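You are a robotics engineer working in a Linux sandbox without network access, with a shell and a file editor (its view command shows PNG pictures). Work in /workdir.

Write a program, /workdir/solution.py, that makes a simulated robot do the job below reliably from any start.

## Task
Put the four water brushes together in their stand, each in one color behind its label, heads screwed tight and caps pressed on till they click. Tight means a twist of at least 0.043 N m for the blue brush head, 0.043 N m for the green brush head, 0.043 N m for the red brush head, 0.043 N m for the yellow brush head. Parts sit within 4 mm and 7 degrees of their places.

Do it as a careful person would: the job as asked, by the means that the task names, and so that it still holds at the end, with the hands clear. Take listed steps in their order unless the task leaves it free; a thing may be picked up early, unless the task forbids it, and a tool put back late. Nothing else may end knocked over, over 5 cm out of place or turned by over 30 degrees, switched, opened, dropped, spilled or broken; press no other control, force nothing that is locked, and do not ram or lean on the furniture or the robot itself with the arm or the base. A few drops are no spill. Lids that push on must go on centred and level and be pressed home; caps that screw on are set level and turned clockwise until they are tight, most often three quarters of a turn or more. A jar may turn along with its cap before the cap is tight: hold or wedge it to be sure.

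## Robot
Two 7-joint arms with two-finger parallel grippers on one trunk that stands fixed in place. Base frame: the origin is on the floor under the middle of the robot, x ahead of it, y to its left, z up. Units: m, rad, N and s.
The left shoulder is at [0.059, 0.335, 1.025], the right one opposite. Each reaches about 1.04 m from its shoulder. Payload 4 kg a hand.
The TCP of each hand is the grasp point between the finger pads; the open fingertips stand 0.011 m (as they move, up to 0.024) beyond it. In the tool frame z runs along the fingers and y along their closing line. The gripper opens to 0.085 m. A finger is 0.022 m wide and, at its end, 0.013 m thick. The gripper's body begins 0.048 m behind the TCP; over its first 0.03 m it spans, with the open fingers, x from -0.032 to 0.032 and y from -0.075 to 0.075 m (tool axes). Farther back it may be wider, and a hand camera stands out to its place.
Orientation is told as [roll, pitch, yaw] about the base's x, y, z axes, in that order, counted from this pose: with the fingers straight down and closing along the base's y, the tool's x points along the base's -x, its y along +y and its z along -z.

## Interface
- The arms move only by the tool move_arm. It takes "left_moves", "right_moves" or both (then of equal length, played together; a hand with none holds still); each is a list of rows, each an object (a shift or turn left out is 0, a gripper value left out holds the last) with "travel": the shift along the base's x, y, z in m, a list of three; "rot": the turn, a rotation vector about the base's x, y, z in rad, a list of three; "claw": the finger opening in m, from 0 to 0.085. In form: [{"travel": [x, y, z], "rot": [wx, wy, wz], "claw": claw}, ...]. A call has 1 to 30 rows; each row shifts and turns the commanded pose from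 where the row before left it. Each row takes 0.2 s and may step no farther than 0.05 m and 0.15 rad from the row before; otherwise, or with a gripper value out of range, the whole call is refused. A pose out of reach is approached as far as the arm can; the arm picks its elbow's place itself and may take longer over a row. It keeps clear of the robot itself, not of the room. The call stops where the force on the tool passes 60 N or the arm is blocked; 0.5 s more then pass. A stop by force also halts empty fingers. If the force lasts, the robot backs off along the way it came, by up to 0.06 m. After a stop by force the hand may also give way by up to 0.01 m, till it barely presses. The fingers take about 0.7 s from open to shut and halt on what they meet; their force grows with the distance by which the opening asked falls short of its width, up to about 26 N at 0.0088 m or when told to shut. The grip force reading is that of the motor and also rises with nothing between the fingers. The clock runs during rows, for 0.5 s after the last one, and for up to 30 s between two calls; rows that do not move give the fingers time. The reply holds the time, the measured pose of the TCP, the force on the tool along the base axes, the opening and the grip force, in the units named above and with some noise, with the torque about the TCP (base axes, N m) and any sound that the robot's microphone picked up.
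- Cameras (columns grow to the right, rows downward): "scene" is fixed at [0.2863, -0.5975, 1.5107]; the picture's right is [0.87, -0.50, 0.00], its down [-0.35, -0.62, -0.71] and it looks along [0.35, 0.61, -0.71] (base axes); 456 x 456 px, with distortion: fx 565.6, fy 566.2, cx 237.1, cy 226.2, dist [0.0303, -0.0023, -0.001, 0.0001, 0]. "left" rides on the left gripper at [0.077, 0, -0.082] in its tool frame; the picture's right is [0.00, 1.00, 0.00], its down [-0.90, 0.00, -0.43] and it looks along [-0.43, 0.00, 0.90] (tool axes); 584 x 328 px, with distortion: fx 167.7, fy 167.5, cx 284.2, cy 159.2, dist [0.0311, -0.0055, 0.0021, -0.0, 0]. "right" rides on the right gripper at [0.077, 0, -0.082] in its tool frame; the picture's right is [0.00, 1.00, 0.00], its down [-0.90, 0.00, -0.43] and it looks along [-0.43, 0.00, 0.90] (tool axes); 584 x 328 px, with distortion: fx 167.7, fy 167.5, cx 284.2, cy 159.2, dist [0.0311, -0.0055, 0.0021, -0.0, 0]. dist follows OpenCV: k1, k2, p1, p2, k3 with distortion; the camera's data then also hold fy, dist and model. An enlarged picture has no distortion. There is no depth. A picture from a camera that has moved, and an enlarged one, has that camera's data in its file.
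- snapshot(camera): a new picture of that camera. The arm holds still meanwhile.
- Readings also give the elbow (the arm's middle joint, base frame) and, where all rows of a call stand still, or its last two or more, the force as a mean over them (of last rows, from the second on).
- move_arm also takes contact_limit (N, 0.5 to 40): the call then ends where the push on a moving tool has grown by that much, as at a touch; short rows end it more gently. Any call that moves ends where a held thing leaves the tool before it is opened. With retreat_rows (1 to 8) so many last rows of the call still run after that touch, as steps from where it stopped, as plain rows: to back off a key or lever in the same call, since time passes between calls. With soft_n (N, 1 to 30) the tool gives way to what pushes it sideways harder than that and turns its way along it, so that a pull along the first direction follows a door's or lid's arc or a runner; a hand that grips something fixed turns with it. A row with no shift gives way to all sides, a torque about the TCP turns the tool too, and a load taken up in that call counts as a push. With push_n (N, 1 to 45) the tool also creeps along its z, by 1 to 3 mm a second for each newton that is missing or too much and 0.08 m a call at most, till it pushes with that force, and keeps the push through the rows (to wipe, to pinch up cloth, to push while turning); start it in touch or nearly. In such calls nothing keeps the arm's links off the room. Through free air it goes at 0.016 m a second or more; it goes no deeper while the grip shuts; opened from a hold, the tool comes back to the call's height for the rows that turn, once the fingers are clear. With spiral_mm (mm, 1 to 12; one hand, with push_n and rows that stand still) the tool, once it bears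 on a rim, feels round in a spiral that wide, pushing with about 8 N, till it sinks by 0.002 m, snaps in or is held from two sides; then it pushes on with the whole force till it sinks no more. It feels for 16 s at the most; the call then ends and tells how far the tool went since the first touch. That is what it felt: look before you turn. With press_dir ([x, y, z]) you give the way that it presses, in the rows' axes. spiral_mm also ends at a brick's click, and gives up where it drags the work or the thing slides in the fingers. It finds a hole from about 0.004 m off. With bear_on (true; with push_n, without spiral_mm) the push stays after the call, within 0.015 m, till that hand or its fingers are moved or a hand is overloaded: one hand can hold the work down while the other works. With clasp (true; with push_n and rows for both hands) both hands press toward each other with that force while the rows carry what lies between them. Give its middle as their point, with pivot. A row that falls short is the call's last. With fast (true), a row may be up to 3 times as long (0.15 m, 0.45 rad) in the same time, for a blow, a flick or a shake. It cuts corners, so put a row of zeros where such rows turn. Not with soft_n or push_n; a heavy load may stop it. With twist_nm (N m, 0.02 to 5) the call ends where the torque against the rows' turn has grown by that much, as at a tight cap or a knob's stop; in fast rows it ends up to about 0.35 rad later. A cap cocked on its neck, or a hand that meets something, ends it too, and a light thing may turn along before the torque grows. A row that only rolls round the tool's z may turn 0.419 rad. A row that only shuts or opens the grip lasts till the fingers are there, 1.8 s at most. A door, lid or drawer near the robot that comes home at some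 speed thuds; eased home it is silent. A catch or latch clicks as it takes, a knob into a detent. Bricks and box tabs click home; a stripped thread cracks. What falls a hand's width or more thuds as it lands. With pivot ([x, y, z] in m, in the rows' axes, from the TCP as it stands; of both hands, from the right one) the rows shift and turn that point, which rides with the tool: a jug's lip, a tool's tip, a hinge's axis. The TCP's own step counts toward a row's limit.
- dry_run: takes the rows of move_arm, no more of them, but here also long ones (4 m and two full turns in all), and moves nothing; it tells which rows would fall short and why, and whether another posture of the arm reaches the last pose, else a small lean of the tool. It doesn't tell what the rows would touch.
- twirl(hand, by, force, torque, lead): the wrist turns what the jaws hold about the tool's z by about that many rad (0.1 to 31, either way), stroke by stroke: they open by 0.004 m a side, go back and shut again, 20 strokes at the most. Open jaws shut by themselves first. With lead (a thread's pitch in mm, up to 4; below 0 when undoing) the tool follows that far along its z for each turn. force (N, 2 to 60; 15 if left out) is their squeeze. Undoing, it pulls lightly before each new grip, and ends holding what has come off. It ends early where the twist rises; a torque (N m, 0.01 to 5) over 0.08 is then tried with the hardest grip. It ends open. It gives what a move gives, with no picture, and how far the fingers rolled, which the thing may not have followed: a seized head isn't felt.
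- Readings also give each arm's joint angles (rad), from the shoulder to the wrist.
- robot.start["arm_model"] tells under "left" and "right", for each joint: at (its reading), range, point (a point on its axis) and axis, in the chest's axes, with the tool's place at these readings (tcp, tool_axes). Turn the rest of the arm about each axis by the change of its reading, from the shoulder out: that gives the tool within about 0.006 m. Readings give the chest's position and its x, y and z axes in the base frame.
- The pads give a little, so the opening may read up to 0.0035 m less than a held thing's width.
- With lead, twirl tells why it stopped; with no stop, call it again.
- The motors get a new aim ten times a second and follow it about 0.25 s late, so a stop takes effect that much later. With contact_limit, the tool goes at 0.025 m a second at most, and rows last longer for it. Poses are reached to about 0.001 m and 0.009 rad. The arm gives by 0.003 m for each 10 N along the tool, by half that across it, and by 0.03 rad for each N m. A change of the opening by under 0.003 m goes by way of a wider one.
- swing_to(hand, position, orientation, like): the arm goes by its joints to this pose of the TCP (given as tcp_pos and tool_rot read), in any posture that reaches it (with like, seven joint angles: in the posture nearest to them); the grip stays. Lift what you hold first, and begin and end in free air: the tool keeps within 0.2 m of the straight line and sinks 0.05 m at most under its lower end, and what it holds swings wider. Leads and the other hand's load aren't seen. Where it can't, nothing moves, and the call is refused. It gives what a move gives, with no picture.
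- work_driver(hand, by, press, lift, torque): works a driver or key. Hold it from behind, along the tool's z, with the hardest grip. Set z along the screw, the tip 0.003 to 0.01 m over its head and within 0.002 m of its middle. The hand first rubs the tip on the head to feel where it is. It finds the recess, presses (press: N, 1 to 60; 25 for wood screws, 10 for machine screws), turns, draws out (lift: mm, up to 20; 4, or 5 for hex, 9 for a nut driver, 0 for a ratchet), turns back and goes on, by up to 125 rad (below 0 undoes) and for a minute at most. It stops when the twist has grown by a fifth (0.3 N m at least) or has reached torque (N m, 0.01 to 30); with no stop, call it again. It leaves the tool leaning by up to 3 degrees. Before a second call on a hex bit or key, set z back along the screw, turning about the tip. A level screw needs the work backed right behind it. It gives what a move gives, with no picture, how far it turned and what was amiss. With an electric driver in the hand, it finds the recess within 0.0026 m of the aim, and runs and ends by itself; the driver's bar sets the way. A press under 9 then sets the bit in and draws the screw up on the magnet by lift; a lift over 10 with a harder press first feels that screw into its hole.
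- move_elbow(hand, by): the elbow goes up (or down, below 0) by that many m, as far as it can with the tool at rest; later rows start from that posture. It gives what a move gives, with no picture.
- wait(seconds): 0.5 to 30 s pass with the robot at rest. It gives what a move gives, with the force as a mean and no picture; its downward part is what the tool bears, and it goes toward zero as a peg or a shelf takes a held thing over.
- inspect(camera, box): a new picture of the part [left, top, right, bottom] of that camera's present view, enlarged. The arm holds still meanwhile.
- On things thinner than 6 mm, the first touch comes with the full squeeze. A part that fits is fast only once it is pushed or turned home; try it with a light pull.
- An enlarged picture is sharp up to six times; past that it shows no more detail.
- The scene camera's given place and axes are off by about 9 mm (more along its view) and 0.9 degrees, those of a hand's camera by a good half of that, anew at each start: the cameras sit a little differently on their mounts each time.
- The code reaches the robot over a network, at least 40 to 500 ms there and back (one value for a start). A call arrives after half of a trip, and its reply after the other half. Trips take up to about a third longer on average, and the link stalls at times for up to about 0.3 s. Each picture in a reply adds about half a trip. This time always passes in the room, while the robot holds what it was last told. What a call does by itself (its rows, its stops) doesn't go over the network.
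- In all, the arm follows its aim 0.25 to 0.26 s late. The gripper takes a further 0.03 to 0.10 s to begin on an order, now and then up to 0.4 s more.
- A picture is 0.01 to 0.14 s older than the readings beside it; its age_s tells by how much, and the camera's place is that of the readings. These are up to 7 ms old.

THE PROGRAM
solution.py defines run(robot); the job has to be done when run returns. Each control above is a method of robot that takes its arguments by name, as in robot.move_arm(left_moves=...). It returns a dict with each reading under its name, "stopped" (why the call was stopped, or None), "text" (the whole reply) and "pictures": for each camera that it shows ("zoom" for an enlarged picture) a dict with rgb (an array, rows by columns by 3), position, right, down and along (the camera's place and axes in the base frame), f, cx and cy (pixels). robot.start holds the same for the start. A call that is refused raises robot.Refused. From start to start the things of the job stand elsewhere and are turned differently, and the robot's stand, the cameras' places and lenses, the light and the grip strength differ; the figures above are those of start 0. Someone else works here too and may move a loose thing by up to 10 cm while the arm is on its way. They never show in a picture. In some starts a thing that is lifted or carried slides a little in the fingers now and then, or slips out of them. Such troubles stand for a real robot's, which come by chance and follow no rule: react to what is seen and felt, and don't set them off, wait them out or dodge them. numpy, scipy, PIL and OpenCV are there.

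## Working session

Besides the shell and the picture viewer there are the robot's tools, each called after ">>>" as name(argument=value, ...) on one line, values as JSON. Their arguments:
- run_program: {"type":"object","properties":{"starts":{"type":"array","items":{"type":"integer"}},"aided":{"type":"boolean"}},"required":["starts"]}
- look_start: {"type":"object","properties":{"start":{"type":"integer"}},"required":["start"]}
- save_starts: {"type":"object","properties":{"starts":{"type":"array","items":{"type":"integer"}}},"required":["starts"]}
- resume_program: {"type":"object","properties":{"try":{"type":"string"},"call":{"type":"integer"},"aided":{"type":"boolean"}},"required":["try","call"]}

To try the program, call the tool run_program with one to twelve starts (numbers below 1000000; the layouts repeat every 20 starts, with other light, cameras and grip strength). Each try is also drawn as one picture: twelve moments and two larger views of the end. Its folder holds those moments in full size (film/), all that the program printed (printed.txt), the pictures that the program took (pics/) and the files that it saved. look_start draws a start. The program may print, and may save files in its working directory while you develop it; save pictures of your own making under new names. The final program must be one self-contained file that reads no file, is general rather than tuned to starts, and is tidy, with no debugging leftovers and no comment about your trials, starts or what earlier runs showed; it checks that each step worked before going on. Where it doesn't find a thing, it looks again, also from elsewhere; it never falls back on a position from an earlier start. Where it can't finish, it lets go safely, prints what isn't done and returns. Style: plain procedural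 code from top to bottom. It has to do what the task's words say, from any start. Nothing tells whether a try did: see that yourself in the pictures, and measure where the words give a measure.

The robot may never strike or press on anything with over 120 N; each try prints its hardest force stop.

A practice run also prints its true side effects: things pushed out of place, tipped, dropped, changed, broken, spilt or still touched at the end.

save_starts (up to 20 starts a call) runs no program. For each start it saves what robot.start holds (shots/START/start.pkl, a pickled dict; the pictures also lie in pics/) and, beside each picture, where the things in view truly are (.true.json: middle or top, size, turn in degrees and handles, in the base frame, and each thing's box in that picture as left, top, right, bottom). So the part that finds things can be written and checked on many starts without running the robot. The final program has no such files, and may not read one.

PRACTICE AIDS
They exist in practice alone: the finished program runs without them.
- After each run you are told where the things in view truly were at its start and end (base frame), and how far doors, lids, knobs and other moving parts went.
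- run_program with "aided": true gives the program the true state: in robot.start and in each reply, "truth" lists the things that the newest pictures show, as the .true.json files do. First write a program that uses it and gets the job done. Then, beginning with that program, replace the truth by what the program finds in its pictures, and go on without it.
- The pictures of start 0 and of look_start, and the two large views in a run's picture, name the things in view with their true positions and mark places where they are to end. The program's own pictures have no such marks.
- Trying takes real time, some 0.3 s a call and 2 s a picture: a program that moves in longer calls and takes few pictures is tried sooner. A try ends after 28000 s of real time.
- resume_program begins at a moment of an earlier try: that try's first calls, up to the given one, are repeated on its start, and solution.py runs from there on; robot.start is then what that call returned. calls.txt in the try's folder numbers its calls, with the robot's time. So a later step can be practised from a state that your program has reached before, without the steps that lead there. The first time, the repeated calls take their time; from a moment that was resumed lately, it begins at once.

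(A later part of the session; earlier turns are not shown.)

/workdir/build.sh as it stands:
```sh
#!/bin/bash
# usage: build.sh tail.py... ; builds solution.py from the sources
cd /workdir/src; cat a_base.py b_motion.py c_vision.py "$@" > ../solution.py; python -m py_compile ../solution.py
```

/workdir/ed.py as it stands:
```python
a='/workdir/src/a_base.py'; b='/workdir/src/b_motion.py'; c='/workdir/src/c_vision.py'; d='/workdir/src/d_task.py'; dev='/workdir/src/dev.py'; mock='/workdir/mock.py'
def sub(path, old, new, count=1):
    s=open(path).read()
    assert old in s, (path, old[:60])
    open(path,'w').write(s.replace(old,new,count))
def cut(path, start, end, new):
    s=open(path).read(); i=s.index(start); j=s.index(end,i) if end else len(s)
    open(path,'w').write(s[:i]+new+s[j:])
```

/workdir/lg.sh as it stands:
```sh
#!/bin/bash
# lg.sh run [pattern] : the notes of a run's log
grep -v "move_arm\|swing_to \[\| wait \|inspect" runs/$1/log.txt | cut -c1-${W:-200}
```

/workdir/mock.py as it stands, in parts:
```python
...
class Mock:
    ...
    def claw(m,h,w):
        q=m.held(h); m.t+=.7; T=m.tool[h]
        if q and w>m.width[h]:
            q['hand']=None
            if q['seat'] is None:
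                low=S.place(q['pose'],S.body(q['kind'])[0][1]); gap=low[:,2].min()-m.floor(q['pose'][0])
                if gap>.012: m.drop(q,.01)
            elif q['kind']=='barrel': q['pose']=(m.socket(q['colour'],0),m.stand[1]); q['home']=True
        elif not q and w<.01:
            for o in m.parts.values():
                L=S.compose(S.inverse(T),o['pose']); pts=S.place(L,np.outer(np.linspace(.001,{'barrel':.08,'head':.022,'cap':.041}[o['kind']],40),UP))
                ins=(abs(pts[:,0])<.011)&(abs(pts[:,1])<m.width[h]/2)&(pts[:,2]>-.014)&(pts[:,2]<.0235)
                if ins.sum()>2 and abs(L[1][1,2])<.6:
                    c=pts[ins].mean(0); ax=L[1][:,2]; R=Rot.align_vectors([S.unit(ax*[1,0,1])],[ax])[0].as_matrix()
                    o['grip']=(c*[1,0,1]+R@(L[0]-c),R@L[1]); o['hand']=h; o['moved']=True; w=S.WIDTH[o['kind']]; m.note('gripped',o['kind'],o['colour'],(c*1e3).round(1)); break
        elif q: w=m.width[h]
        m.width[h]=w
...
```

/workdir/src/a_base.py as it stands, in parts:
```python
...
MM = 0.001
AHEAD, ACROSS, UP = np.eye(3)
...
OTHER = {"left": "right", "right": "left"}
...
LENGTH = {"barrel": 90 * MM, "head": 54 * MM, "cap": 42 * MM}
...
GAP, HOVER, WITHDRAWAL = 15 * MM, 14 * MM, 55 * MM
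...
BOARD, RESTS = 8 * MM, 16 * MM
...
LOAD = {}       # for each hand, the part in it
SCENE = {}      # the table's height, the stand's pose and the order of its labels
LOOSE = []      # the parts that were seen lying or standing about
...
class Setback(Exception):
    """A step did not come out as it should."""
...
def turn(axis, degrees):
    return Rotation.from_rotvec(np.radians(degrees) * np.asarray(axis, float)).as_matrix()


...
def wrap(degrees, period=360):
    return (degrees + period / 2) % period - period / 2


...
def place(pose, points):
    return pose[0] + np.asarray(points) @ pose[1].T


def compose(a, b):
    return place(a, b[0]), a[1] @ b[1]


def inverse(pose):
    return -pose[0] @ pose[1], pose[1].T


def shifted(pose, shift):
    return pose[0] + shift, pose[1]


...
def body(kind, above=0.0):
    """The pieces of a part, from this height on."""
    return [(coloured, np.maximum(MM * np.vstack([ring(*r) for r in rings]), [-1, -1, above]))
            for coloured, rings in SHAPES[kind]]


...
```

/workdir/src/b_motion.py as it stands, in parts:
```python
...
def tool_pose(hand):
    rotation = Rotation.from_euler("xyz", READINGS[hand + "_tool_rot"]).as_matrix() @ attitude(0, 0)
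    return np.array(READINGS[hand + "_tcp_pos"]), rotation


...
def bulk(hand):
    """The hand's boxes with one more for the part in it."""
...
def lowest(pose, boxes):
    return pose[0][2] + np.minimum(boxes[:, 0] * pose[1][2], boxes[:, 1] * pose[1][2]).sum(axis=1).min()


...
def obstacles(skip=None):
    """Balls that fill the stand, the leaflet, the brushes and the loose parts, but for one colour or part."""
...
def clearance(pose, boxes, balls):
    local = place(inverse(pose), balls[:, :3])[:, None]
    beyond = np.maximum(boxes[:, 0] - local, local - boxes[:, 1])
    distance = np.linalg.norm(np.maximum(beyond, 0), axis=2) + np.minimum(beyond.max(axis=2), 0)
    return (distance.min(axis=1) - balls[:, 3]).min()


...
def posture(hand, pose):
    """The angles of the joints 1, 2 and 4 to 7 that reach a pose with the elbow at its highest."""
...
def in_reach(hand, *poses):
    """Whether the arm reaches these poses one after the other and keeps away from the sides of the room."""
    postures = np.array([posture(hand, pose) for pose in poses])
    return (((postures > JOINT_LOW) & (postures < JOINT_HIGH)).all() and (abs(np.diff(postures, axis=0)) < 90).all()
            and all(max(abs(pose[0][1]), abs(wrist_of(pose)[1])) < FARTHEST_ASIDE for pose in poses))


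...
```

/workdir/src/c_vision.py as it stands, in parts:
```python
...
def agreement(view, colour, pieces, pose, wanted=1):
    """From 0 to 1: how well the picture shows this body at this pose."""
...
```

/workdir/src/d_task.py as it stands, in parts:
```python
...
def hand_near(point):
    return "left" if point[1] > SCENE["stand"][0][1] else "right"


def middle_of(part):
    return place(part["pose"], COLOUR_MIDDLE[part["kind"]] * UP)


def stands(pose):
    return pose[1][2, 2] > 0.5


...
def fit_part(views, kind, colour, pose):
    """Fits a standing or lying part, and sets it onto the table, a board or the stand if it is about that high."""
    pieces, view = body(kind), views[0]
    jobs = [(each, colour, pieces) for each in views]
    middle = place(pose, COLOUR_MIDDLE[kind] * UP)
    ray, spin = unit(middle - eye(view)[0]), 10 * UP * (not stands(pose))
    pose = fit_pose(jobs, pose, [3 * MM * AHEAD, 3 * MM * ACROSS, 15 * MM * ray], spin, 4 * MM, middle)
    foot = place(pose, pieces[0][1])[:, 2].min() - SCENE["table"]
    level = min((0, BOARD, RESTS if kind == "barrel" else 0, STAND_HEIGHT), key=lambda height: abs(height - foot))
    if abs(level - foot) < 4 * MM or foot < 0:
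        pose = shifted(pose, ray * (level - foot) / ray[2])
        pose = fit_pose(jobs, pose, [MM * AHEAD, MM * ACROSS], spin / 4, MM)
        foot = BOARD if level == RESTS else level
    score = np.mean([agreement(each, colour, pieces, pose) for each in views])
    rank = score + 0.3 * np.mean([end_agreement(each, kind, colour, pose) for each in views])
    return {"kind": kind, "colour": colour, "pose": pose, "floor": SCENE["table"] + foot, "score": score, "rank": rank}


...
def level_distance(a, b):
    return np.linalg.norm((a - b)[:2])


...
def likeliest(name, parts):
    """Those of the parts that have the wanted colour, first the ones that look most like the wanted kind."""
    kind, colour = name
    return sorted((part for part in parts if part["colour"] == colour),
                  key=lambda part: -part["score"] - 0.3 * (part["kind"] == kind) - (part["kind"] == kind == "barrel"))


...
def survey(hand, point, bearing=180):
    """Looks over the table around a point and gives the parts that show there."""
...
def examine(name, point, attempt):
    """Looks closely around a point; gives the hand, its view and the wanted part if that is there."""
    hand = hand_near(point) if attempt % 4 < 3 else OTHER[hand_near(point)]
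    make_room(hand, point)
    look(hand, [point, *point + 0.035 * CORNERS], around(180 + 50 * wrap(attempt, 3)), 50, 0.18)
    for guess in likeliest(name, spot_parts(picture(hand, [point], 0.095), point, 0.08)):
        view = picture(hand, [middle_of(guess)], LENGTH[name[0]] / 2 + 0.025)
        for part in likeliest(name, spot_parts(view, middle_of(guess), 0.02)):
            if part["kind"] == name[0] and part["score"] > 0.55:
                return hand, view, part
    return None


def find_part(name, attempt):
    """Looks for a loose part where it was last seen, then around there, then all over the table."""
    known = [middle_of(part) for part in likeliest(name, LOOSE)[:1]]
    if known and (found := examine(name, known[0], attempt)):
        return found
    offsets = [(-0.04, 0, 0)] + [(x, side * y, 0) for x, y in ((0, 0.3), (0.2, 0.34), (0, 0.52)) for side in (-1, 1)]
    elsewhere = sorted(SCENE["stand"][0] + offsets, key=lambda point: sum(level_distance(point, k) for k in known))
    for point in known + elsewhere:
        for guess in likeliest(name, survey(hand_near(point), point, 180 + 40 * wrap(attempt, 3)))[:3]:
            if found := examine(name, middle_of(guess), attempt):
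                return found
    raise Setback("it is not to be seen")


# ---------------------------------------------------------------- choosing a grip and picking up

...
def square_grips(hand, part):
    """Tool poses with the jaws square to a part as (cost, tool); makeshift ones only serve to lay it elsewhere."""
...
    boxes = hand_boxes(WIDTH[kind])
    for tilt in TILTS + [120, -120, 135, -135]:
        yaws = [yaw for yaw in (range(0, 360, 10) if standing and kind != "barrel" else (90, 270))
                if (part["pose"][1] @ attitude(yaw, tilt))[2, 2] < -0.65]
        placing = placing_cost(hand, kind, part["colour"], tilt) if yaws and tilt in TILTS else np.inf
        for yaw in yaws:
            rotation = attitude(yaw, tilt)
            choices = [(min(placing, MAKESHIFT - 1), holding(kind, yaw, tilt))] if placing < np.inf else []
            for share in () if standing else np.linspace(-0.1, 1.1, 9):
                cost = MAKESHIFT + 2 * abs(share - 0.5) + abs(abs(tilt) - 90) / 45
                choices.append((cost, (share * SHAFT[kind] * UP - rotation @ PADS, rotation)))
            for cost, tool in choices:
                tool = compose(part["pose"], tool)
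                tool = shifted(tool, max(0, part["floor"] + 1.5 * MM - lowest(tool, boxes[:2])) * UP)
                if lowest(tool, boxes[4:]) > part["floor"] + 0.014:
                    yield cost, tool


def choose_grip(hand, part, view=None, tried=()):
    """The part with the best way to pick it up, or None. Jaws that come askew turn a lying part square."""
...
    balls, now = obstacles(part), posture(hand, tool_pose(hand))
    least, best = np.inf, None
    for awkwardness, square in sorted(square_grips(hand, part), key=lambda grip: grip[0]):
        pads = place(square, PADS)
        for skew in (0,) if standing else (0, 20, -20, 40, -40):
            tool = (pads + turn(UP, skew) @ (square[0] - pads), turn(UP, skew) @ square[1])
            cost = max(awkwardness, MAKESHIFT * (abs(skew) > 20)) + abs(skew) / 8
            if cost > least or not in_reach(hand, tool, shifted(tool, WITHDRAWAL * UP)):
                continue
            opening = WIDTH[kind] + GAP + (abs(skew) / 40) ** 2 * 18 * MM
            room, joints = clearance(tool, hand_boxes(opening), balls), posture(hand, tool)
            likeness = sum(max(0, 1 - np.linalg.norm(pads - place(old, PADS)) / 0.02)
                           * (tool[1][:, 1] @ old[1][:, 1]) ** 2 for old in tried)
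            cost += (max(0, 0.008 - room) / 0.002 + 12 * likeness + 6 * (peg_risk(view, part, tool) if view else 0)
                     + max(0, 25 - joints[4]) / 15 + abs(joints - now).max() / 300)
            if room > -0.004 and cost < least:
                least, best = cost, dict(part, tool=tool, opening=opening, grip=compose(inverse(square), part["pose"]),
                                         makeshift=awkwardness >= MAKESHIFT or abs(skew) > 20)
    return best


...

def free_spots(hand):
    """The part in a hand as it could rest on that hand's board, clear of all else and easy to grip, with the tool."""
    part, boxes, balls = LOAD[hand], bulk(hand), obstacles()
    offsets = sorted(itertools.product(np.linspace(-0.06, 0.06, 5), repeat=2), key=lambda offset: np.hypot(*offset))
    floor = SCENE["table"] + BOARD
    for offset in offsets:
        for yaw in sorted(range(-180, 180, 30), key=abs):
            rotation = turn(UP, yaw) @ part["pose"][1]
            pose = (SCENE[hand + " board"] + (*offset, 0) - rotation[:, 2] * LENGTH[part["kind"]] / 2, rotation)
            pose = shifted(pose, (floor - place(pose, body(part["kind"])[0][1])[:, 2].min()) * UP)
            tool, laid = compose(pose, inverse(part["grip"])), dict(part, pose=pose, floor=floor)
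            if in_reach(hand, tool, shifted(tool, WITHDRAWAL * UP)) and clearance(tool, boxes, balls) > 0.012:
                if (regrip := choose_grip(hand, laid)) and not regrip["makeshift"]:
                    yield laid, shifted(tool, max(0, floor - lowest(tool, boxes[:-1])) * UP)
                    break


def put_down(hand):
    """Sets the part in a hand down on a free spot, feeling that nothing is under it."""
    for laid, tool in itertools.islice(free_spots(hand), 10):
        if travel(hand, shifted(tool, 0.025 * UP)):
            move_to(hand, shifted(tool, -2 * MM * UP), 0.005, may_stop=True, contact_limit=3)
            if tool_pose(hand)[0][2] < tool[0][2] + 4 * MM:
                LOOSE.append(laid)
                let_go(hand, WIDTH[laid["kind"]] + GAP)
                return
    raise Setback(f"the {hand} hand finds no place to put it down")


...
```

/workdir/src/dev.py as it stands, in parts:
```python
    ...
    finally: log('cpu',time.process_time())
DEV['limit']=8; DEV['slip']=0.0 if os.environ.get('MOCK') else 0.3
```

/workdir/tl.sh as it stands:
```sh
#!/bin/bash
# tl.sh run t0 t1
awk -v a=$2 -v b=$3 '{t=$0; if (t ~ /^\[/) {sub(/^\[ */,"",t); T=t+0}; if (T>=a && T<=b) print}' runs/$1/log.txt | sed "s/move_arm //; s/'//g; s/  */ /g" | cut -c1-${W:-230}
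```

```bash
cd /workdir; W=250 ./lg.sh m7 | sed -n '/dropped head blue/,$p' | grep -v "VIEW\|locate\|fit_stand"; echo; W=250 ./lg.sh m11 | sed -n '/dropped barrel/,$p' | grep -v "VIEW\|locate\|fit_stand"
```

```text
[ 639.3]    !! MOCK dropped head blue [ 0.444 -0.295  0.776]
[ 642.0] >> blue head: it left the fingers
[ 642.0] === MOUNT head blue 1
[ 658.6]    # spot_parts (0.6s) r 0.080
        head blue mid [444.1, -294.9, 775.9] axis [-0.43, -0.9, 0.0] floor 8.0 score 1.00 true ([0.444, -0.2952, 0.776], 0, 90, 0)
        head red mid [436.9, -262.3, 795.0] axis [0.0, 0.0, 1.0] floor 8.0 score 0.98 true ([0.437, -0.262, 0.795], 0, 0, 0)
        head yellow mid [426.9, -392.0, 795.0] axis [0.0, 0.0, 1.0] floor 8.0 score 0.98 true ([0.427, -0.392, 0.795], 0, 0, 0)
[ 659.6]    # spot_parts (0.5s) r 0.020
        head blue mid [444.1, -295.1, 775.9] axis [-0.43, -0.9, 0.0] floor 8.0 score 1.00 true ([0.444, -0.2952, 0.776], 0, 90, 0)
        head red mid [436.9, -262.2, 795.0] axis [0.0, 0.0, 1.0] floor 8.0 score 0.99 true ([0.437, -0.262, 0.795], 0, 0, 0)
[ 659.6]    # choose_grip (0.3s) ('right', 'tried', 0, ([446.5, -290.0, 782.7], 'yaw', 65, 'tilt', 35, 'at', 21.3, 'open', 31.0, 'makeshift', False, 'peg', 0.0, 'room', 0.3))
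[ 664.7]    # still_there (0.0s) (True, 'share 1.00')
[ 664.7]    # fit_either_way (0.2s) ('shift', [0.0, 0.0, 0.0], 'head blue mid [444.1, -295.1, 775.9] axis [-0.43, -0.9, 0.0] floor 8.0 score 1.00 true ([0.444, -0.2952, 0.776], 0, 90, 0)')
[ 667.9]    !! MOCK gripped head blue [ 3.3 -0.  22.1]
[ 674.6]    !! MOCK dropped head blue [ 0.437 -0.297  0.776]
[ 679.2] 362 swing_to RAISED Setback('it left the fingers') None [  9.  26.   0.  97. -12.  67. -92.]
[ 679.2] >> blue head: it left the fingers
[ 679.2] === MOUNT head blue 2
[ 692.1]    # spot_parts (0.4s) r 0.080
        head blue mid [437.2, -297.0, 775.9] axis [0.98, -0.17, 0.0] floor 8.0 score 1.00 true ([0.4371, -0.2968, 0.776], 0, 90, 0)
        head red mid [437.0, -261.9, 795.0] axis [0.0, 0.0, 1.0] floor 8.0 score 0.98 true ([0.437, -0.262, 0.795], 0, 0, 0)
[ 693.1]    # spot_parts (0.4s) r 0.020
        head blue mid [437.2, -296.9, 775.9] axis [0.99, -0.17, 0.0] floor 8.0 score 1.00 true ([0.4371, -0.2968, 0.776], 0, 90, 0)
[ 693.1]    # choose_grip (0.6s) ('right', 'tried', 0, ([431.6, -295.9, 782.7], 'yaw', -190, 'tilt', 35, 'at', 21.3, 'open', 31.0, 'makeshift', False, 'peg', 0.2, 'room', -3.1))
[ 701.8]    # still_there (0.0s) (True, 'share 1.00')
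[ 701.8]    # fit_either_way (0.2s) ('shift', [-0.1, 0.0, 0.0], 'head blue mid [437.2, -296.8, 775.9] axis [0.99, -0.17, 0.0] floor 8.0 score 1.00 true ([0.4371, -0.2968, 0.776], 0, 90, 0)')
[ 701.8]    !! MOCK COLLISION ('right', 'head', 'red') -3.1
[ 707.5] >> blue head: the fingers did not get hold of it
[ 707.5] === MOUNT head blue 3
[ 737.5]    # spot_parts (0.5s) r 0.080
        head blue mid [437.2, -296.8, 775.9] axis [0.99, -0.17, 0.0] floor 8.0 score 1.00 true ([0.4371, -0.2968, 0.776], 0, 90, 0)
        head red mid [436.9, -262.0, 795.0] axis [0.0, 0.0, 1.0] floor 8.0 score 0.98 true ([0.437, -0.262, 0.795], 0, 0, 0)
[ 738.5]    # spot_parts (0.3s) r 0.020
        head blue mid [437.2, -296.7, 775.9] axis [0.99, -0.17, 0.0] floor 8.0 score 1.00 true ([0.4371, -0.2968, 0.776], 0, 90, 0)
[ 738.5]    # choose_grip (0.6s) ('left', 'tried', 1, ([408.4, -291.8, 780.5], 'yaw', -10, 'tilt', 15, 'at', -2.3, 'open', 31.0, 'makeshift', True, 'peg', 0.0, 'room', 5.1))
[ 740.4] >> blue head: the left hand finds no way to it
[ 740.4] === MOUNT head blue 4
[ 763.6]    # spot_parts (0.4s) r 0.080
        head blue mid [437.1, -296.8, 775.9] axis [0.99, -0.17, 0.0] floor 8.0 score 1.00 true ([0.4371, -0.2968, 0.776], 0, 90, 0)
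        head red mid [436.8, -262.2, 795.0] axis [0.0, 0.0, 1.0] floor 8.0 score 0.96 true ([0.437, -0.262, 0.795], 0, 0, 0)
[ 764.6]    # spot_parts (0.5s) r 0.020
        head blue mid [437.1, -296.7, 775.9] axis [0.99, -0.17, 0.0] floor 8.0 score 1.00 true ([0.4371, -0.2968, 0.776], 0, 90, 0)
        head red mid [436.8, -262.1, 795.0] axis [0.0, 0.0, 1.0] floor 8.0 score 0.99 true ([0.437, -0.262, 0.795], 0, 0, 0)
[ 764.6]    # choose_grip (1.2s) ('right', 'tried', 2, ([418.3, -293.5, 777.9], 'yaw', -150, 'tilt', 0, 'at', 7.9, 'open', 49.0, 'makeshift', True, 'peg', 0.2, 'room', 10.1))
[ 773.6]    # still_there (0.0s) (True, 'share 1.00')
[ 773.6]    # fit_either_way (0.2s) ('shift', [0.0, -0.0, 0.0], 'head blue mid [437.1, -296.8, 775.9] axis [0.99, -0.17, 0.0] floor 8.0 score 1.00 true ([0.4371, -0.2968, 0.776], 0, 90, 0)')
[ 776.8]    !! MOCK COLLISION ('right', 'head', 'blue') -10.7
[ 781.3] >> blue head: the fingers did not get hold of it
[ 781.3] === MOUNT head blue 5
[ 792.4]    # spot_parts (0.5s) r 0.080
        head blue mid [437.2, -296.9, 775.9] axis [0.99, -0.17, 0.0] floor 8.0 score 1.00 true ([0.4371, -0.2968, 0.776], 0, 90, 0)
        head red mid [436.9, -262.0, 795.0] axis [0.0, 0.0, 1.0] floor 8.0 score 0.98 true ([0.437, -0.262, 0.795], 0, 0, 0)
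[ 793.4]    # spot_parts (0.3s) r 0.020
        head blue mid [437.2, -296.9, 775.9] axis [0.99, -0.17, 0.0] floor 8.0 score 1.00 true ([0.4371, -0.2968, 0.776], 0, 90, 0)
[ 793.4]    # choose_grip (1.1s) ('right', 'tried', 3, ([435.0, -296.5, 780.5], 'yaw', -230, 'tilt', 15, 'at', 24.7, 'open', 49.0, 'makeshift', True, 'peg', 0.2, 'room', 5.3))
[ 803.8]    # still_there (0.0s) (True, 'share 1.00')
[ 803.8]    # fit_either_way (0.2s) ('shift', [-0.1, 0.0, 0.0], 'head blue mid [437.2, -296.8, 775.9] axis [0.99, -0.17, 0.0] floor 8.0 score 1.00 true ([0.4371, -0.2968, 0.776], 0, 90, 0)')
[ 811.4] >> blue head: the fingers did not get hold of it
[ 811.4] === MOUNT head blue 6
[ 825.9]    # spot_parts (0.5s) r 0.080
        head blue mid [437.1, -296.8, 775.9] axis [0.99, -0.17, 0.0] floor 8.0 score 1.00 true ([0.4371, -0.2968, 0.776], 0, 90, 0)
        head red mid [436.8, -262.1, 795.0] axis [0.0, 0.0, 1.0] floor 8.0 score 0.98 true ([0.437, -0.262, 0.795], 0, 0, 0)
[ 826.9]    # spot_parts (0.3s) r 0.020
        head blue mid [437.1, -296.9, 775.9] axis [0.99, -0.17, 0.0] floor 8.0 score 1.00 true ([0.4371, -0.2968, 0.776], 0, 90, 0)
[ 826.9]    # choose_grip (1.1s) ('right', 'tried', 4, ([408.3, -291.9, 777.9], 'yaw', -170, 'tilt', 0, 'at', -2.2, 'open', 35.5, 'makeshift', True, 'peg', 0.2, 'room', 9.9))
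[ 835.5]    # still_there (0.0s) (True, 'share 1.00')
[ 835.5]    # fit_either_way (0.2s) ('shift', [-0.0, 0.0, 0.0], 'head blue mid [437.1, -296.8, 775.9] axis [0.99, -0.17, 0.0] floor 8.0 score 1.00 true ([0.4371, -0.2968, 0.776], 0, 90, 0)')
[ 838.7]    !! MOCK gripped head blue [ 6.9  2.5 17.9]
[ 841.8]    # choose_grip (0.3s) ('right', 'tried', 0, ([422.6, -343.6, 777.9], 'yaw', -220, 'tilt', 0, 'at', 1.1, 'open', 31.0, 'makeshift', True, 'peg', None, 'room', 10.7))
[ 841.8]    # choose_grip (0.4s) ('right', 'tried', 0, ([467.4, -325.8, 780.5], 'yaw', -220, 'tilt', 15, 'at', 20.3, 'open', 31.0, 'makeshift', False, 'peg', None, 'room', 12.1))
[ 853.5]    # put_down (0.9s) head blue mid [472.5, -330.1, 775.9] axis [0.77, -0.64, 0.0] floor 8.0 score 1.00 true ([0.4722, -0.3298, 0.7755], 0, 90, 0)
[ 853.5] >> blue head: it was laid down for a better grip
[ 853.5] === MOUNT head blue 7
[ 870.9] >> blue head: the left camera finds no place to look from
[ 870.9] >> ABORT too many setbacks
[ 870.9] cpu 62.281006711

[ 153.4]    !! MOCK dropped barrel yellow [0.63  0.207 0.774]
[ 159.4] 84 swing_to RAISED Setback('it left the fingers') None [ 46.  46.  -0.  95.  85.  50. -80.]
[ 159.4] >> yellow barrel: it left the fingers
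[ 159.4] === MOUNT barrel yellow 1
[ 171.3]    # spot_parts (0.3s) r 0.080
        barrel yellow mid [630.4, 206.7, 774.5] axis [-0.77, 0.64, 0.0] floor 8.0 score 0.99 true ([0.6304, 0.2069, 0.7745], 0, 90, 0)
[ 172.3]    # spot_parts (0.3s) r 0.020
        barrel yellow mid [630.4, 206.7, 774.5] axis [-0.77, 0.64, 0.0] floor 8.0 score 0.99 true ([0.6304, 0.2069, 0.7745], 0, 90, 0)
[ 172.3]    # choose_grip (0.0s) ('left', 'tried', 0, ([625.2, 211.1, 782.6], 'yaw', -40, 'tilt', 35, 'at', 51.8, 'open', 33.0, 'makeshift', False, 'peg', 0.0, 'room', 8.7))
[ 190.0]    # still_there (0.0s) (True, 'share 0.99')
[ 190.0]    # fit_either_way (0.2s) ('shift', [-0.0, 0.1, 0.0], 'barrel yellow mid [630.4, 206.8, 774.5] axis [-0.77, 0.64, 0.0] floor 8.0 score 0.99 true ([0.6304, 0.2069, 0.7745], 0, 90, 0)')
[ 193.1]    !! MOCK gripped barrel yellow [ 7.7  0.1 20.8]
[ 199.5]    !! MOCK dropped barrel yellow [0.649 0.187 0.774]
[ 204.6] 107 swing_to RAISED Setback('it left the fingers') None [  16.   35.   -0.   87.   -9.   41. -113.]
[ 204.6] >> yellow barrel: it left the fingers
[ 204.6] === MOUNT barrel yellow 2
[ 213.0]    # spot_parts (0.3s) r 0.080
        barrel yellow mid [649.2, 186.9, 774.5] axis [0.97, -0.23, 0.0] floor 8.0 score 0.99 true ([0.6492, 0.1869, 0.7745], 0, 90, 0)
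[ 214.0]    # spot_parts (0.3s) r 0.020
        barrel yellow mid [649.2, 186.9, 774.5] axis [0.97, -0.24, 0.0] floor 8.0 score 1.00 true ([0.6492, 0.1869, 0.7745], 0, 90, 0)
[ 214.0]    # choose_grip (0.0s) ('left', 'tried', 0, ([645.3, 187.8, 777.8], 'yaw', -194, 'tilt', 0, 'at', 41.0, 'open', 33.0, 'makeshift', True, 'peg', 0.0, 'room', 15.9))
[ 222.9]    # still_there (0.0s) (True, 'share 0.99')
[ 222.9]    # fit_either_way (0.2s) ('shift', [0.0, -0.0, 0.0], 'barrel yellow mid [649.2, 186.9, 774.5] axis [0.97, -0.23, 0.0] floor 8.0 score 1.00 true ([0.6492, 0.1869, 0.7745], 0, 90, 0)')
[ 226.0]    !! MOCK gripped barrel yellow [ 0.5 -0.  19.3]
[ 229.1]    # choose_grip (0.0s) ('left', 'tried', 0, ([636.8, 304.4, 782.6], 'yaw', -254, 'tilt', 35, 'at', 51.8, 'open', 33.0, 'makeshift', False, 'peg', None, 'room', 8.5))
[ 242.1]    # put_down (0.1s) barrel yellow mid [634.9, 310.9, 774.5] axis [0.28, -0.96, 0.0] floor 8.0 score 1.00 true ([0.6349, 0.3109, 0.7741], 0, 90, 0)
[ 242.1] >> yellow barrel: it was laid down for a better grip
[ 242.1] === MOUNT barrel yellow 3
[ 258.2] >> yellow barrel: the right camera finds no place to look from
[ 258.2] === MOUNT barrel yellow 4
[ 268.7]    # spot_parts (0.7s) r 0.080
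        barrel blue mid [688.0, 257.0, 782.5] axis [0.0, -1.0, 0.0] floor 8.0 score 1.00 true ([0.688, 0.257, 0.7825], 0, 90, 0)
        head green mid [577.6, 294.6, 802.5] axis [0.0, 1.0, 0.0] floor 34.6 score 0.90 true ([0.628, -0.39, 0.795], 0, 0, 0)
        barrel yellow mid [634.7, 310.7, 774.5] axis [0.28, -0.96, 0.0] floor 8.0 score 0.98 true ([0.6349, 0.3109, 0.7741], 0, 90, 0)
[ 269.7]    # spot_parts (0.3s) r 0.020
        barrel yellow mid [634.7, 310.7, 774.5] axis [0.28, -0.96, 0.0] floor 8.0 score 0.99 true ([0.6349, 0.3109, 0.7741], 0, 90, 0)
[ 269.7]    # choose_grip (0.0s) ('left', 'tried', 0, ([636.7, 304.2, 782.6], 'yaw', -254, 'tilt', 35, 'at', 51.8, 'open', 33.0, 'makeshift', False, 'peg', 0.0, 'room', 8.5))
[ 278.1]    # still_there (0.0s) (True, 'share 0.98')
[ 278.1]    # fit_either_way (0.2s) ('shift', [0.1, -0.1, 0.0], 'barrel yellow mid [634.9, 310.6, 774.5] axis [0.28, -0.96, 0.0] floor 8.0 score 0.99 true ([0.6349, 0.3109, 0.7741], 0, 90, 0)')
[ 281.2]    !! MOCK gripped barrel yellow [ 7.7 -0.2 21.2]
[ 296.7]    !! MOCK dropped barrel yellow [ 0.762 -0.063  0.766]
[ 301.7] 161 swing_to RAISED Setback('it left the fingers') None [  47.   45.   -0.   95.  108.   29. -131.]
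[ 301.7] >> yellow barrel: it left the fingers
[ 301.7] === MOUNT barrel yellow 5
[ 332.5]    # spot_parts (0.0s) r 0.080
[ 335.4]    # spot_parts (1.1s) r 0.180
        head blue mid [625.3, -263.4, 800.1] axis [0.0, 0.0, 1.0] floor 13.1 score 0.99 true ([0.628, -0.27, 0.795], 0, 0, 0)
        cap green mid [676.9, -250.8, 774.7] axis [0.91, -0.42, 0.0] floor 8.0 score 0.87 true ([0.677, -0.251, 0.7748], 0, 90, 0)
        head red mid [607.9, -207.4, 799.5] axis [0.0, 0.0, 1.0] floor 12.5 score 0.92 true ([0.61, -0.212, 0.795], 0, 0, 0)
        barrel yellow mid [762.1, -62.8, 766.5] axis [0.32, 0.95, 0.0] floor 0.0 score 0.99 true ([0.7624, -0.0627, 0.7665], 0, 90, 0)
        cap yellow mid [714.8, -228.8, 789.0] axis [0.0, 0.0, 1.0] floor 8.0 score 0.90 true ([0.715, -0.229, 0.789], 0, 0, 0)
[ 338.9]    # spot_parts (0.2s) r 0.080
        barrel yellow mid [762.4, -62.6, 766.5] axis [0.32, 0.95, 0.0] floor 0.0 score 1.00 true ([0.7624, -0.0627, 0.7665], 0, 90, 0)
[ 339.9]    # spot_parts (0.3s) r 0.020
        barrel yellow mid [762.4, -62.6, 766.5] axis [0.32, 0.95, 0.0] floor 0.0 score 1.00 true ([0.7624, -0.0627, 0.7665], 0, 90, 0)
[ 339.9]    # choose_grip (0.1s) ('right', 'tried', 0, ([749.4, -101.4, 772.4], 'yaw', -109, 'tilt', -15, 'at', 4.1, 'open', 33.0, 'makeshift', True, 'peg', 0.0, 'room', -1.0))
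[ 348.9]    # still_there (0.0s) (True, 'share 1.00')
[ 348.9]    # fit_either_way (0.2s) ('shift', [-0.0, -0.0, 0.0], 'barrel yellow mid [762.4, -62.6, 766.5] axis [0.32, 0.95, 0.0] floor 0.0 score 1.00 true ([0.7624, -0.0627, 0.7665], 0, 90, 0)')
[ 352.0]    !! MOCK gripped barrel yellow [ 0.1 -0.  22.2]
[ 352.0]    !! MOCK COLLISION ('right', 'floor', 17) [ 0.7   -0.114  0.801]
[ 355.1]    # choose_grip (0.1s) ('right', 'tried', 0, ([579.5, -306.2, 777.8], 'yaw', -169, 'tilt', 0, 'at', 16.4, 'open', 33.0, 'makeshift', True, 'peg', None, 'room', 19.3))
[ 355.1] >> yellow barrel: the right hand finds no place to put it down
[ 355.1] === MOUNT barrel yellow 6
[ 362.4]    # choose_grip (0.1s) ('right', 'tried', 0, ([579.5, -306.2, 777.8], 'yaw', -169, 'tilt', 0, 'at', 16.4, 'open', 33.0, 'makeshift', True, 'peg', None, 'room', 19.3))
[ 362.4] >> yellow barrel: the right hand finds no place to put it down
[ 362.4] === MOUNT barrel yellow 7
[ 364.8]    # choose_grip (0.1s) ('right', 'tried', 0, ([579.5, -306.2, 777.8], 'yaw', -169, 'tilt', 0, 'at', 16.4, 'open', 33.0, 'makeshift', True, 'peg', None, 'room', 19.3))
[ 364.8] >> yellow barrel: the right hand finds no place to put it down
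[ 364.8] >> ABORT too many setbacks
[ 364.8] cpu 23.860615159
```

```bash
cd /workdir; python - <<'E'
from ed import *
sub(d,'''    hand = hand_near(point) if attempt % 4 < 3 else OTHER[hand_near(point)]
''','''    either = abs(point[1] - SCENE["stand"][0][1]) < 0.15
    hand = OTHER[hand_near(point)] if either and attempt % 3 == 2 else hand_near(point)
''')
sub(d,'''        for skew in (0,) if standing else (0, 20, -20, 40, -40):
''','''        for skew in skews:
''')
sub(d,'''    kind, standing = part["kind"], stands(part["pose"])
    balls, now = obstacles(part), posture(hand, tool_pose(hand))
''','''    kind, balls, now = part["kind"], obstacles(part), posture(hand, tool_pose(hand))
    skews = (0,) if stands(part["pose"]) else (0, 20, -20) if kind == "head" else (0, 20, -20, 40, -40)
''')
sub(d,'''            cost += (max(0, 0.008 - room) / 0.002 + 12 * likeness''','''            cost += ((max(0, 0.008 - room) / 0.003) ** 2 + 12 * likeness''')
sub(d,'''    if abs(level - foot) < 4 * MM or foot < 0:
''','''    floats = abs(level - foot) > 4 * MM and foot > 0
    if not floats:
''')
sub(d,"score = np.mean([agreement(each, colour, pieces, pose) for each in views])","score = np.mean([agreement(each, colour, pieces, pose) for each in views]) - 0.1 * floats")
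cut(d,"def find_part(","# ---------------------------------------------------------------- choosing",'''def find_part(name, attempt):
    """Looks for a loose part where it was last seen, then around there, then all over the table."""
    known = [middle_of(part) for part in likeliest(name, LOOSE)[:1]]
    offsets = [(-0.04, 0, 0)] + [(x, side * y, 0) for x, y in ((0, 0.3), (0.2, 0.34), (0, 0.52)) for side in (-1, 1)]
    elsewhere = sorted(SCENE["stand"][0] + offsets, key=lambda point: sum(level_distance(point, k) for k in known))
    if known and (found := examine(name, known[0], attempt)):
        return found
    for point in known + elsewhere:
        for guess in likeliest(name, survey(hand_near(point), point, 180 + 40 * wrap(attempt, 3)))[:3]:
            if found := examine(name, middle_of(guess), attempt):
                return found
    raise Setback("it is not to be seen")


''')
cut(d,"def free_spots(","def put_down(",'''def free_spots(hand):
    """Where the part in a hand can rest on that hand's board or before the stand, as (part, tool); the best first."""
    part, boxes, balls = LOAD[hand], bulk(hand), obstacles()
    offsets = sorted(itertools.product(np.linspace(-0.07, 0.07, 5), repeat=2), key=lambda offset: np.hypot(*offset))
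    spots = [(*SCENE[hand + " board"][:2] + offset, SCENE["table"] + BOARD) for offset in offsets]
    spots += [(*SCENE["stand"][0][:2] + (-0.1, aside), SCENE["table"]) for aside in (0, 0.05, -0.05)]
    for choosy, spot in itertools.product((True, False), np.array(spots)):
        for yaw in sorted(range(-180, 180, 30), key=abs):
            rotation = turn(UP, yaw) @ part["pose"][1]
            pose = (spot - rotation[:, 2] * LENGTH[part["kind"]] / 2, rotation)
            pose = shifted(pose, (spot[2] - place(pose, body(part["kind"])[0][1])[:, 2].min()) * UP)
            tool, laid = compose(pose, inverse(part["grip"])), dict(part, pose=pose, floor=spot[2])
            if in_reach(hand, tool, shifted(tool, WITHDRAWAL * UP)) and clearance(tool, boxes, balls) > 0.012:
                if not choosy or (regrip := choose_grip(hand, laid)) and not regrip["makeshift"]:
                    yield laid, shifted(tool, max(0, spot[2] - lowest(tool, boxes[:-1])) * UP)
                    break


''')
sub(mock,"abs(L[1][1,2])<.6","abs(L[1][1,2])<.7")
sub(dev,"DEV['limit']=8;","DEV['limit']=99;")
E
./build.sh d_task.py dev.py; time N=45 ./mk.sh "7 11" slip=0.3 move=0.1 slide=0.2
```

```text
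[ 777.2] blue barrel: the right camera finds no place to look from
[ 791.0] blue barrel: the left hand finds no grip on it
[ 801.4] blue barrel: the left hand finds no grip on it
[ 816.1] blue barrel: the right camera finds no place to look from
[ 829.8] blue barrel: the left hand finds no grip on it
  dropped 877 head green [ 0.461 -0.365  0.776]
[ 882.4] green head: it left the fingers
[ 958.6] green head: it needs another grip to be turned
  dropped 1229 head yellow [ 0.473 -0.276  0.776]
[1234.8] yellow head: it left the fingers
[1302.0] yellow head: it needs another grip to be turned
  slid 1439
  dropped 1484 cap red [ 0.529 -0.364  0.775]
[1486.6] red cap: it left the fingers
[1521.2] red cap: the left camera finds no place to look from
[1527.9] red cap: the left camera finds no place to look from
[1532.2] red cap: the left camera finds no place to look from
[1537.3] red cap: the left camera finds no place to look from
[1542.3] red cap: the left camera finds no place to look from
[1546.7] red cap: the left camera finds no place to look from
[1551.7] red cap: the left camera finds no place to look from
[1556.8] red cap: the left camera finds no place to look from
[1561.2] red cap: the left camera finds no place to look from
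[1699.9] blue barrel: the left hand finds no grip on it
[1713.4] blue barrel: the left hand finds no grip on it
[1728.1] blue barrel: the right camera finds no place to look from
[1742.5] blue barrel: the left hand finds no grip on it
[1752.9] blue barrel: the left hand finds no grip on it
[1767.6] blue barrel: the right camera finds no place to look from
[1782.0] blue barrel: the left hand finds no grip on it
[1792.4] blue barrel: the left hand finds no grip on it
[1807.1] blue barrel: the right camera finds no place to look from
[1821.5] blue barrel: the left hand finds no grip on it
[1857.8] red cap: the left camera finds no place to look from
[1863.1] red cap: the left camera finds no place to look from
[1868.2] red cap: the left camera finds no place to look from
[1872.6] red cap: the left camera finds no place to look from
[1877.6] red cap: the left camera finds no place to look from
[1882.7] red cap: the left camera finds no place to look from
[1887.0] red cap: the left camera finds no place to look from
[1892.1] red cap: the left camera finds no place to look from
[1897.1] red cap: the left camera finds no place to look from
[1901.5] red cap: the left camera finds no place to look from
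[1938.0] Not done: blue barrel, blue head, blue cap, red cap
MOCK 7 home 8 sim 1938 s cpu 153 s calls 1088 pics 193
COLLISION 1625 ('right', 'floor', 81) [ 0.612 -0.102  0.773]
[1628.7] red cap: the fingers did not get hold of it
COLLISION 1671 ('left', 'floor', 83) [ 0.622 -0.112  0.768]
[1686.9] red cap: it was laid down for a better grip
  dropped 1723 cap red [0.678 0.325 0.775]
[1725.3] red cap: it left the fingers
  slid 1758
  dropped 1762 cap red [0.734 0.144 0.767]
[1766.1] red cap: it left the fingers
  slid 1818
  dropped 1828 cap red [ 0.748 -0.028  0.767]
[1831.7] red cap: it left the fingers
[1886.7] red cap: it is not to be seen
[1928.8] red cap: it is not to be seen
[1948.7] red cap: the right hand finds no grip on it
[1962.0] red cap: the right hand finds no grip on it
COLLISION 2075 ('right', 'floor', 103) [ 0.708 -0.114  0.8  ]
[2078.4] green head: the fingers did not get hold of it
COLLISION 2114 ('right', 'floor', 105) [ 0.702 -0.122  0.801]
[2118.1] green head: the fingers did not get hold of it
[2143.4] green head: the left hand finds no grip on it
COLLISION 2193 ('right', 'floor', 109) [ 0.708 -0.114  0.8  ]
[2196.6] green head: the fingers did not get hold of it
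COLLISION 2233 ('right', 'floor', 111) [ 0.702 -0.122  0.801]
[2236.3] green head: the fingers did not get hold of it
[2264.4] green head: the left hand finds no grip on it
COLLISION 2315 ('right', 'floor', 115) [ 0.706 -0.116  0.8  ]
[2319.0] green head: the fingers did not get hold of it
COLLISION 2350 ('right', 'floor', 117) [ 0.702 -0.122  0.801]
[2353.5] green head: the fingers did not get hold of it
[2381.5] green head: the left hand finds no grip on it
COLLISION 2434 ('right', 'floor', 121) [ 0.69  -0.114  0.801]
[2449.0] green head: it was laid down for a better grip
[2460.9] red cap: the right hand finds no grip on it
[2470.2] red cap: the right hand finds no grip on it
[2489.2] red cap: the left hand finds no grip on it
[2505.7] red cap: the right hand finds no grip on it
[2515.1] red cap: the right hand finds no grip on it
[2534.0] red cap: the left hand finds no grip on it
[2550.6] red cap: the right hand finds no grip on it
[2559.9] red cap: the right hand finds no grip on it
[2578.9] red cap: the left hand finds no grip on it
[2595.4] red cap: the right hand finds no grip on it
[2615.4] Not done: green head, green cap, red cap
MOCK 11 home 9 sim 2615 s cpu 203 s calls 1482 pics 287
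real	3m23.719s
user	5m53.227s
sys	0m0.572s
```

```bash
cd /workdir; grep -h "dropped\|slid\|moved" v/m7.txt | head -20; W=250 ./lg.sh m7 | sed -n '/dropped barrel blue/,$p' | grep -v "VIEW\|locate\|fit_stand" | head -24;  W=250 ./tl.sh m7 1484 1530 | grep -v "VIEW\|locate\|fit_stand"; grep -h "dropped" v/m11.txt
```

```text
  moved 157 barrel yellow
  moved 163 barrel red
  slid 481
  dropped 559 barrel blue [0.409 0.089 0.766]
  dropped 729 barrel blue [ 0.573 -0.015  0.766]
  dropped 877 head green [ 0.461 -0.365  0.776]
  dropped 1229 head yellow [ 0.473 -0.276  0.776]
  slid 1439
  dropped 1484 cap red [ 0.529 -0.364  0.775]
[ 557.5]    !! MOCK dropped barrel blue [0.409 0.089 0.766]
[ 561.5] >> blue barrel: it left the fingers
[ 561.5] === MOUNT barrel blue 1
[ 577.6]    # spot_parts (0.2s) r 0.080
        head red mid [445.8, -35.5, 775.9] axis [0.08, 1.0, 0.0] floor 8.0 score 0.97 true ([0.437, -0.262, 0.795], 0, 0, 0)
[ 580.4]    # spot_parts (0.4s) r 0.180
        barrel blue mid [408.7, 88.4, 766.5] axis [-0.98, -0.18, 0.0] floor 0.0 score 1.00 true ([0.4086, 0.0885, 0.7665], 0, 90, 0)
[ 583.8]    # spot_parts (0.3s) r 0.080
        barrel blue mid [408.6, 88.5, 766.5] axis [-0.98, -0.18, 0.0] floor 0.0 score 1.00 true ([0.4086, 0.0885, 0.7665], 0, 90, 0)
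[ 584.8]    # spot_parts (0.3s) r 0.020
        barrel blue mid [408.6, 88.5, 766.5] axis [-0.98, -0.18, 0.0] floor 0.0 score 1.00 true ([0.4086, 0.0885, 0.7665], 0, 90, 0)
[ 584.8]    # choose_grip (0.0s) ('left', 'tried', 0, ([402.0, 87.3, 774.6], 'yaw', -170, 'tilt', -35, 'at', 51.8, 'open', 33.0, 'makeshift', False, 'peg', 0.0, 'room', 9.7))
[ 600.5]    # still_there (0.0s) (True, 'share 1.00')
[ 600.5]    # fit_either_way (0.2s) ('shift', [0.1, 0.0, 0.0], 'barrel blue mid [408.7, 88.5, 766.5] axis [-0.98, -0.18, 0.0] floor 0.0 score 1.00 true ([0.4086, 0.0885, 0.7665], 0, 90, 0)')
[ 600.5]    !! MOCK COLLISION ('left', 'floor', 30) [0.393 0.11  0.767]
[ 603.7]    !! MOCK COLLISION ('left', 'barrel', 'blue') -8.5
[ 608.2] >> blue barrel: the fingers did not get hold of it
[ 608.2] === MOUNT barrel blue 2
[ 638.4]    # spot_parts (0.3s) r 0.080
        barrel blue mid [408.6, 88.6, 766.5] axis [-0.98, -0.18, 0.0] floor 0.0 score 1.00 true ([0.4086, 0.0885, 0.7665], 0, 90, 0)
[ 639.4]    # spot_parts (0.3s) r 0.020
        barrel blue mid [408.6, 88.5, 766.5] axis [-0.98, -0.18, 0.0] floor 0.0 score 1.00 true ([0.4086, 0.0885, 0.7665], 0, 90, 0)
[ 639.4]    # choose_grip (0.1s) ('right', 'tried', 1, ([376.3, 82.6, 769.8], 'yaw', 10, 'tilt', 0, 'at', 77.9, 'open', 33.0, 'makeshift', True, 'peg', 0.0, 'room', 16.8))
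[ 649.1]    # still_there (0.0s) (True, 'share 1.00')
[1486.6] 790 [travel, set_opening] right 1 {} p [ 0.5159 -0.396 0.9226] yaw -70 tilt -0 F [0, 0, 0] M [0, 0, -0.02] w 0.028499999999999998 j [-0.1, 0.5, 0.0, 1.7, -0.0, 1.0, 2.1] []
[1486.6] 790 RAISED Setback(it left the fingers) None 0.0
[1486.6] >> red cap: it left the fingers
[1486.6] === MOUNT cap red 1
[1489.6] 791 swing_to [swing, swing] right 0 {} p [ 0.4501 -0.1944 0.983 ] yaw -15 tilt 20 F [0, 0, 0] M [0, 0, -0.0] w 0.028499999999999998 j [0.5, 0.1, 0.0, 2.0, 0.3, 0.8, 2.1] []
[1490.3] 792 wait [picture, picture] right 0 {seconds: 0.5} p [ 0.4501 -0.1944 0.983 ] yaw -15 tilt 20 F [0, 0, 0] M [0, 0, -0.04] w 0.028499999999999998 j [0.5, 0.1, 0.0, 2.0, 0.3, 0.8, 2.1] []
[1490.3] 793 inspect [picture, picture] right {camera: right, box: [264, 24, 511, 163]} 
[1495.9] 794 swing_to [swing, swing] right 0 {} p [ 0.4379 -0.291 0.901 ] yaw -155 tilt -4 F [0, 0, 0] M [0, 0, 0.0] w 0.028499999999999998 j [-0.1, 0.4, 0.0, 2.0, -0.3, 0.9, 0.7] []
[1501.2] 795 swing_to [swing, swing] right 0 {} p [ 0.4973 -0.4129 0.8846] yaw 60 tilt 40 F [0, 0, 0] M [0, 0, -0.0] w 0.028499999999999998 j [-0.7, 0.6, 0.0, 1.9, -0.9, 1.0, -0.8] []
[1501.9] 796 wait [picture, picture] right 0 {seconds: 0.5} p [ 0.4973 -0.4129 0.8846] yaw 60 tilt 40 F [0, 0, 0] M [0, 0, -0.04] w 0.028499999999999998 j [-0.7, 0.6, 0.0, 1.9, -0.9, 1.0, -0.8] []
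[1501.9] 797 inspect [picture, picture] right {camera: right, box: [115, 0, 408, 165]} 
[1501.9] # spot_parts (0.5s) r 0.080
 cap blue mid [513.9, -456.0, 789.0] axis [0.0, 0.0, 1.0] floor 8.0 score 1.00 true ([0.514, -0.456, 0.789], 0, 0, 0)
 cap red mid [529.1, -363.9, 774.8] axis [-0.93, 0.36, 0.0] floor 8.0 score 0.98 true ([0.5291, -0.3639, 0.7748], 0, 90, 0)
[1502.9] 798 wait [picture, picture] right 0 {seconds: 0.5} p [ 0.4973 -0.4129 0.8846] yaw 60 tilt 40 F [0, 0, 0] M [0, 0, 0.02] w 0.028499999999999998 j [-0.7, 0.6, 0.0, 1.9, -0.9, 1.0, -0.8] []
[1502.9] 799 inspect [picture, picture] right {camera: right, box: [233, 94, 343, 155]} 
[1502.9] # spot_parts (0.4s) r 0.020
 cap red mid [529.1, -363.9, 774.8] axis [-0.93, 0.36, 0.0] floor 8.0 score 0.99 true ([0.5291, -0.3639, 0.7748], 0, 90, 0)
[1502.9] # choose_grip (0.3s) (right, tried, 0, ([522.5, -361.4, 778.0], yaw, -201, tilt, 0, at, 28.0, open, 28.5, makeshift, False, peg, 0.0, room, 27.5))
[1504.8] 800 [hover_over, set_opening] right 1 {} p [ 0.4973 -0.4129 0.8846] yaw 60 tilt 40 F [0, 0, 0] M [0, 0, 0.02] w 0.028499999999999998 j [-0.7, 0.6, 0.0, 1.9, -0.9, 1.0, -0.8] []
[1508.4] 801 swing_to [swing, swing] right 0 {} p [ 0.5225 -0.3614 0.8727] yaw -201 tilt -0 F [0, 0, 0] M [0, 0, -0.01] w 0.028499999999999998 j [-0.1, 0.5, 0.0, 1.7, -0.0, 0.9, -0.3] []
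[1510.1] 802 [hover_over, travel] right 2 {contact_limit: 6} p [ 0.5225 -0.3614 0.848 ] yaw -201 tilt -0 F [0, 0, 0] M [0, 0, 0.02] w 0.028499999999999998 j [-0.1, 0.6, 0.0, 1.8, -0.0, 0.8, -0.3] []
[1510.8] 803 wait [picture, picture] right 0 {seconds: 0.5} p [ 0.5225 -0.3614 0.848 ] yaw -201 tilt -0 F [0, 0, 0] M [0, 0, -0.0] w 0.028499999999999998 j [-0.1, 0.6, 0.0, 1.8, -0.0, 0.8, -0.3] []
[1510.8] 804 inspect [picture, picture] right {camera: right, box: [234, 125, 335, 181]} 
[1510.8] # still_there (0.0s) (True, share 0.99)
[1510.8] # fit_either_way (0.3s) (shift, [0.0, 0.0, 0.0], cap red mid [529.1, -363.9, 774.8] axis [-0.93, 0.36, 0.0] floor 8.0 score 0.99 true ([0.5291, -0.3639, 0.7748], 0, 90, 0))
[1514.0] 805 [fetch, close_on] right 6 {contact_limit: 4} p [ 0.5225 -0.3614 0.794 ] yaw -201 tilt 0 F [0, 0, 0] M [0, 0, 0.02] w 0.028499999999999998 j [-0.1, 0.7, 0.0, 1.8, -0.0, 0.7, -0.3] []
[1514.0] !! MOCK gripped cap red [-0.2 -0.1 19.3]
[1515.6] 806 [close_on, set_opening] right 1 {} p [ 0.5225 -0.3614 0.794 ] yaw -201 tilt 0 F [0, 0, 0] M [0, 0, -0.04] w 0.0135 j [-0.1, 0.7, 0.0, 1.8, -0.0, 0.7, -0.3] []
[1517.1] 807 [mount, fetch] right 4 {} p [ 0.5225 -0.3614 0.824 ] yaw -201 tilt 0 F [0, 0, 0] M [0, 0, 0.02] w 0.0135 j [-0.1, 0.6, 0.0, 1.8, -0.0, 0.7, -0.3] []
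[1518.2] 808 [withdraw, travel] right 2 {} p [ 0.5225 -0.3614 0.8603] yaw -201 tilt 0 F [0, 0, 0] M [0, 0, 0.01] w 0.0135 j [-0.1, 0.6, 0.0, 1.7, -0.0, 0.8, -0.3] []
[1520.1] 809 swing_to [swing, swing] right 0 {} p [ 0.466 -0.38 0.98 ] yaw -201 tilt -0 F [0, 0, 0] M [0, 0, -0.0] w 0.0135 j [-0.1, 0.3, 0.0, 1.7, -0.0, 1.1, -0.2] []
[1521.2] 810 swing_to [swing, swing] right 0 {} p [ 0.466 -0.38 0.98 ] yaw -201 tilt -0 F [0, 0, 0] M [0, 0, 0.02] w 0.0135 j [-0.1, 0.3, 0.0, 1.7, 0.0, 1.1, -0.2] []
[1521.2] >> red cap: the left camera finds no place to look from
[1521.2] === MOUNT cap red 2
[1524.7] 811 swing_to [swing, swing] left 0 {} p [0.4001 0.0275 1.0095] yaw 0 tilt 40 F [0, 0, 0] M [0, 0, -0.02] w 0.033 j [1.1, 0.2, -0.0, 2.0, 0.9, 0.8, 1.4] []
[1525.4] 812 wait [picture, picture] left 0 {seconds: 0.5} p [0.4001 0.0275 1.0095] yaw 0 tilt 40 F [0, 0, 0] M [0, 0, -0.04] w 0.033 j [1.1, 0.2, -0.0, 2.0, 0.9, 0.8, 1.4] []
[1525.4] 813 inspect [picture, picture] left {camera: left, box: [99, 43, 328, 171]} 
[1526.8] 814 swing_to [swing, swing] right 0 {} p [ 0.4661 -0.38 0.98 ] yaw -201 tilt -0 F [0, 0, 0] M [0, 0, -0.0] w 0.0135 j [-0.1, 0.3, 0.0, 1.7, -0.0, 1.1, -0.2] []
[1527.9] 815 swing_to [swing, swing] right 0 {} p [ 0.4661 -0.38 0.98 ] yaw -201 tilt -0 F [0, 0, 0] M [0, 0, 0.03] w 0.0135 j [-0.1, 0.3, 0.0, 1.7, -0.0, 1.1, -0.2] []
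[1527.9] >> red cap: the left camera finds no place to look from
[1527.9] === MOUNT cap red 3
[1529.0] 816 swing_to [swing, swing] left 0 {} p [0.3953 0.018 1.0095] yaw 0 tilt 40 F [0, 0, 0] M [0, 0, -0.0] w 0.033 j [1.2, 0.2, -0.0, 2.0, 0.9, 0.9, 1.4] []
[1529.7] 817 wait [picture, picture] left 0 {seconds: 0.5} p [0.3953 0.018 1.0095] yaw 0 tilt 40 F [0, 0, 0] M [0, 0, -0.01] w 0.033 j [1.2, 0.2, -0.0, 2.0, 0.9, 0.9, 1.4] []
[1529.7] 818 inspect [picture, picture] left {camera: left, box: [110, 46, 334, 172]} 
  dropped 153 barrel yellow [0.63  0.207 0.774]
  dropped 200 barrel yellow [0.649 0.187 0.774]
  dropped 700 head blue [ 0.617 -0.268  0.776]
  dropped 918 head green [ 0.758 -0.075  0.768]
  dropped 1007 head green [ 0.74  -0.126  0.768]
  dropped 1591 cap red [ 0.603 -0.087  0.767]
  dropped 1723 cap red [0.678 0.325 0.775]
  dropped 1762 cap red [0.734 0.144 0.767]
  dropped 1828 cap red [ 0.748 -0.028  0.767]
```

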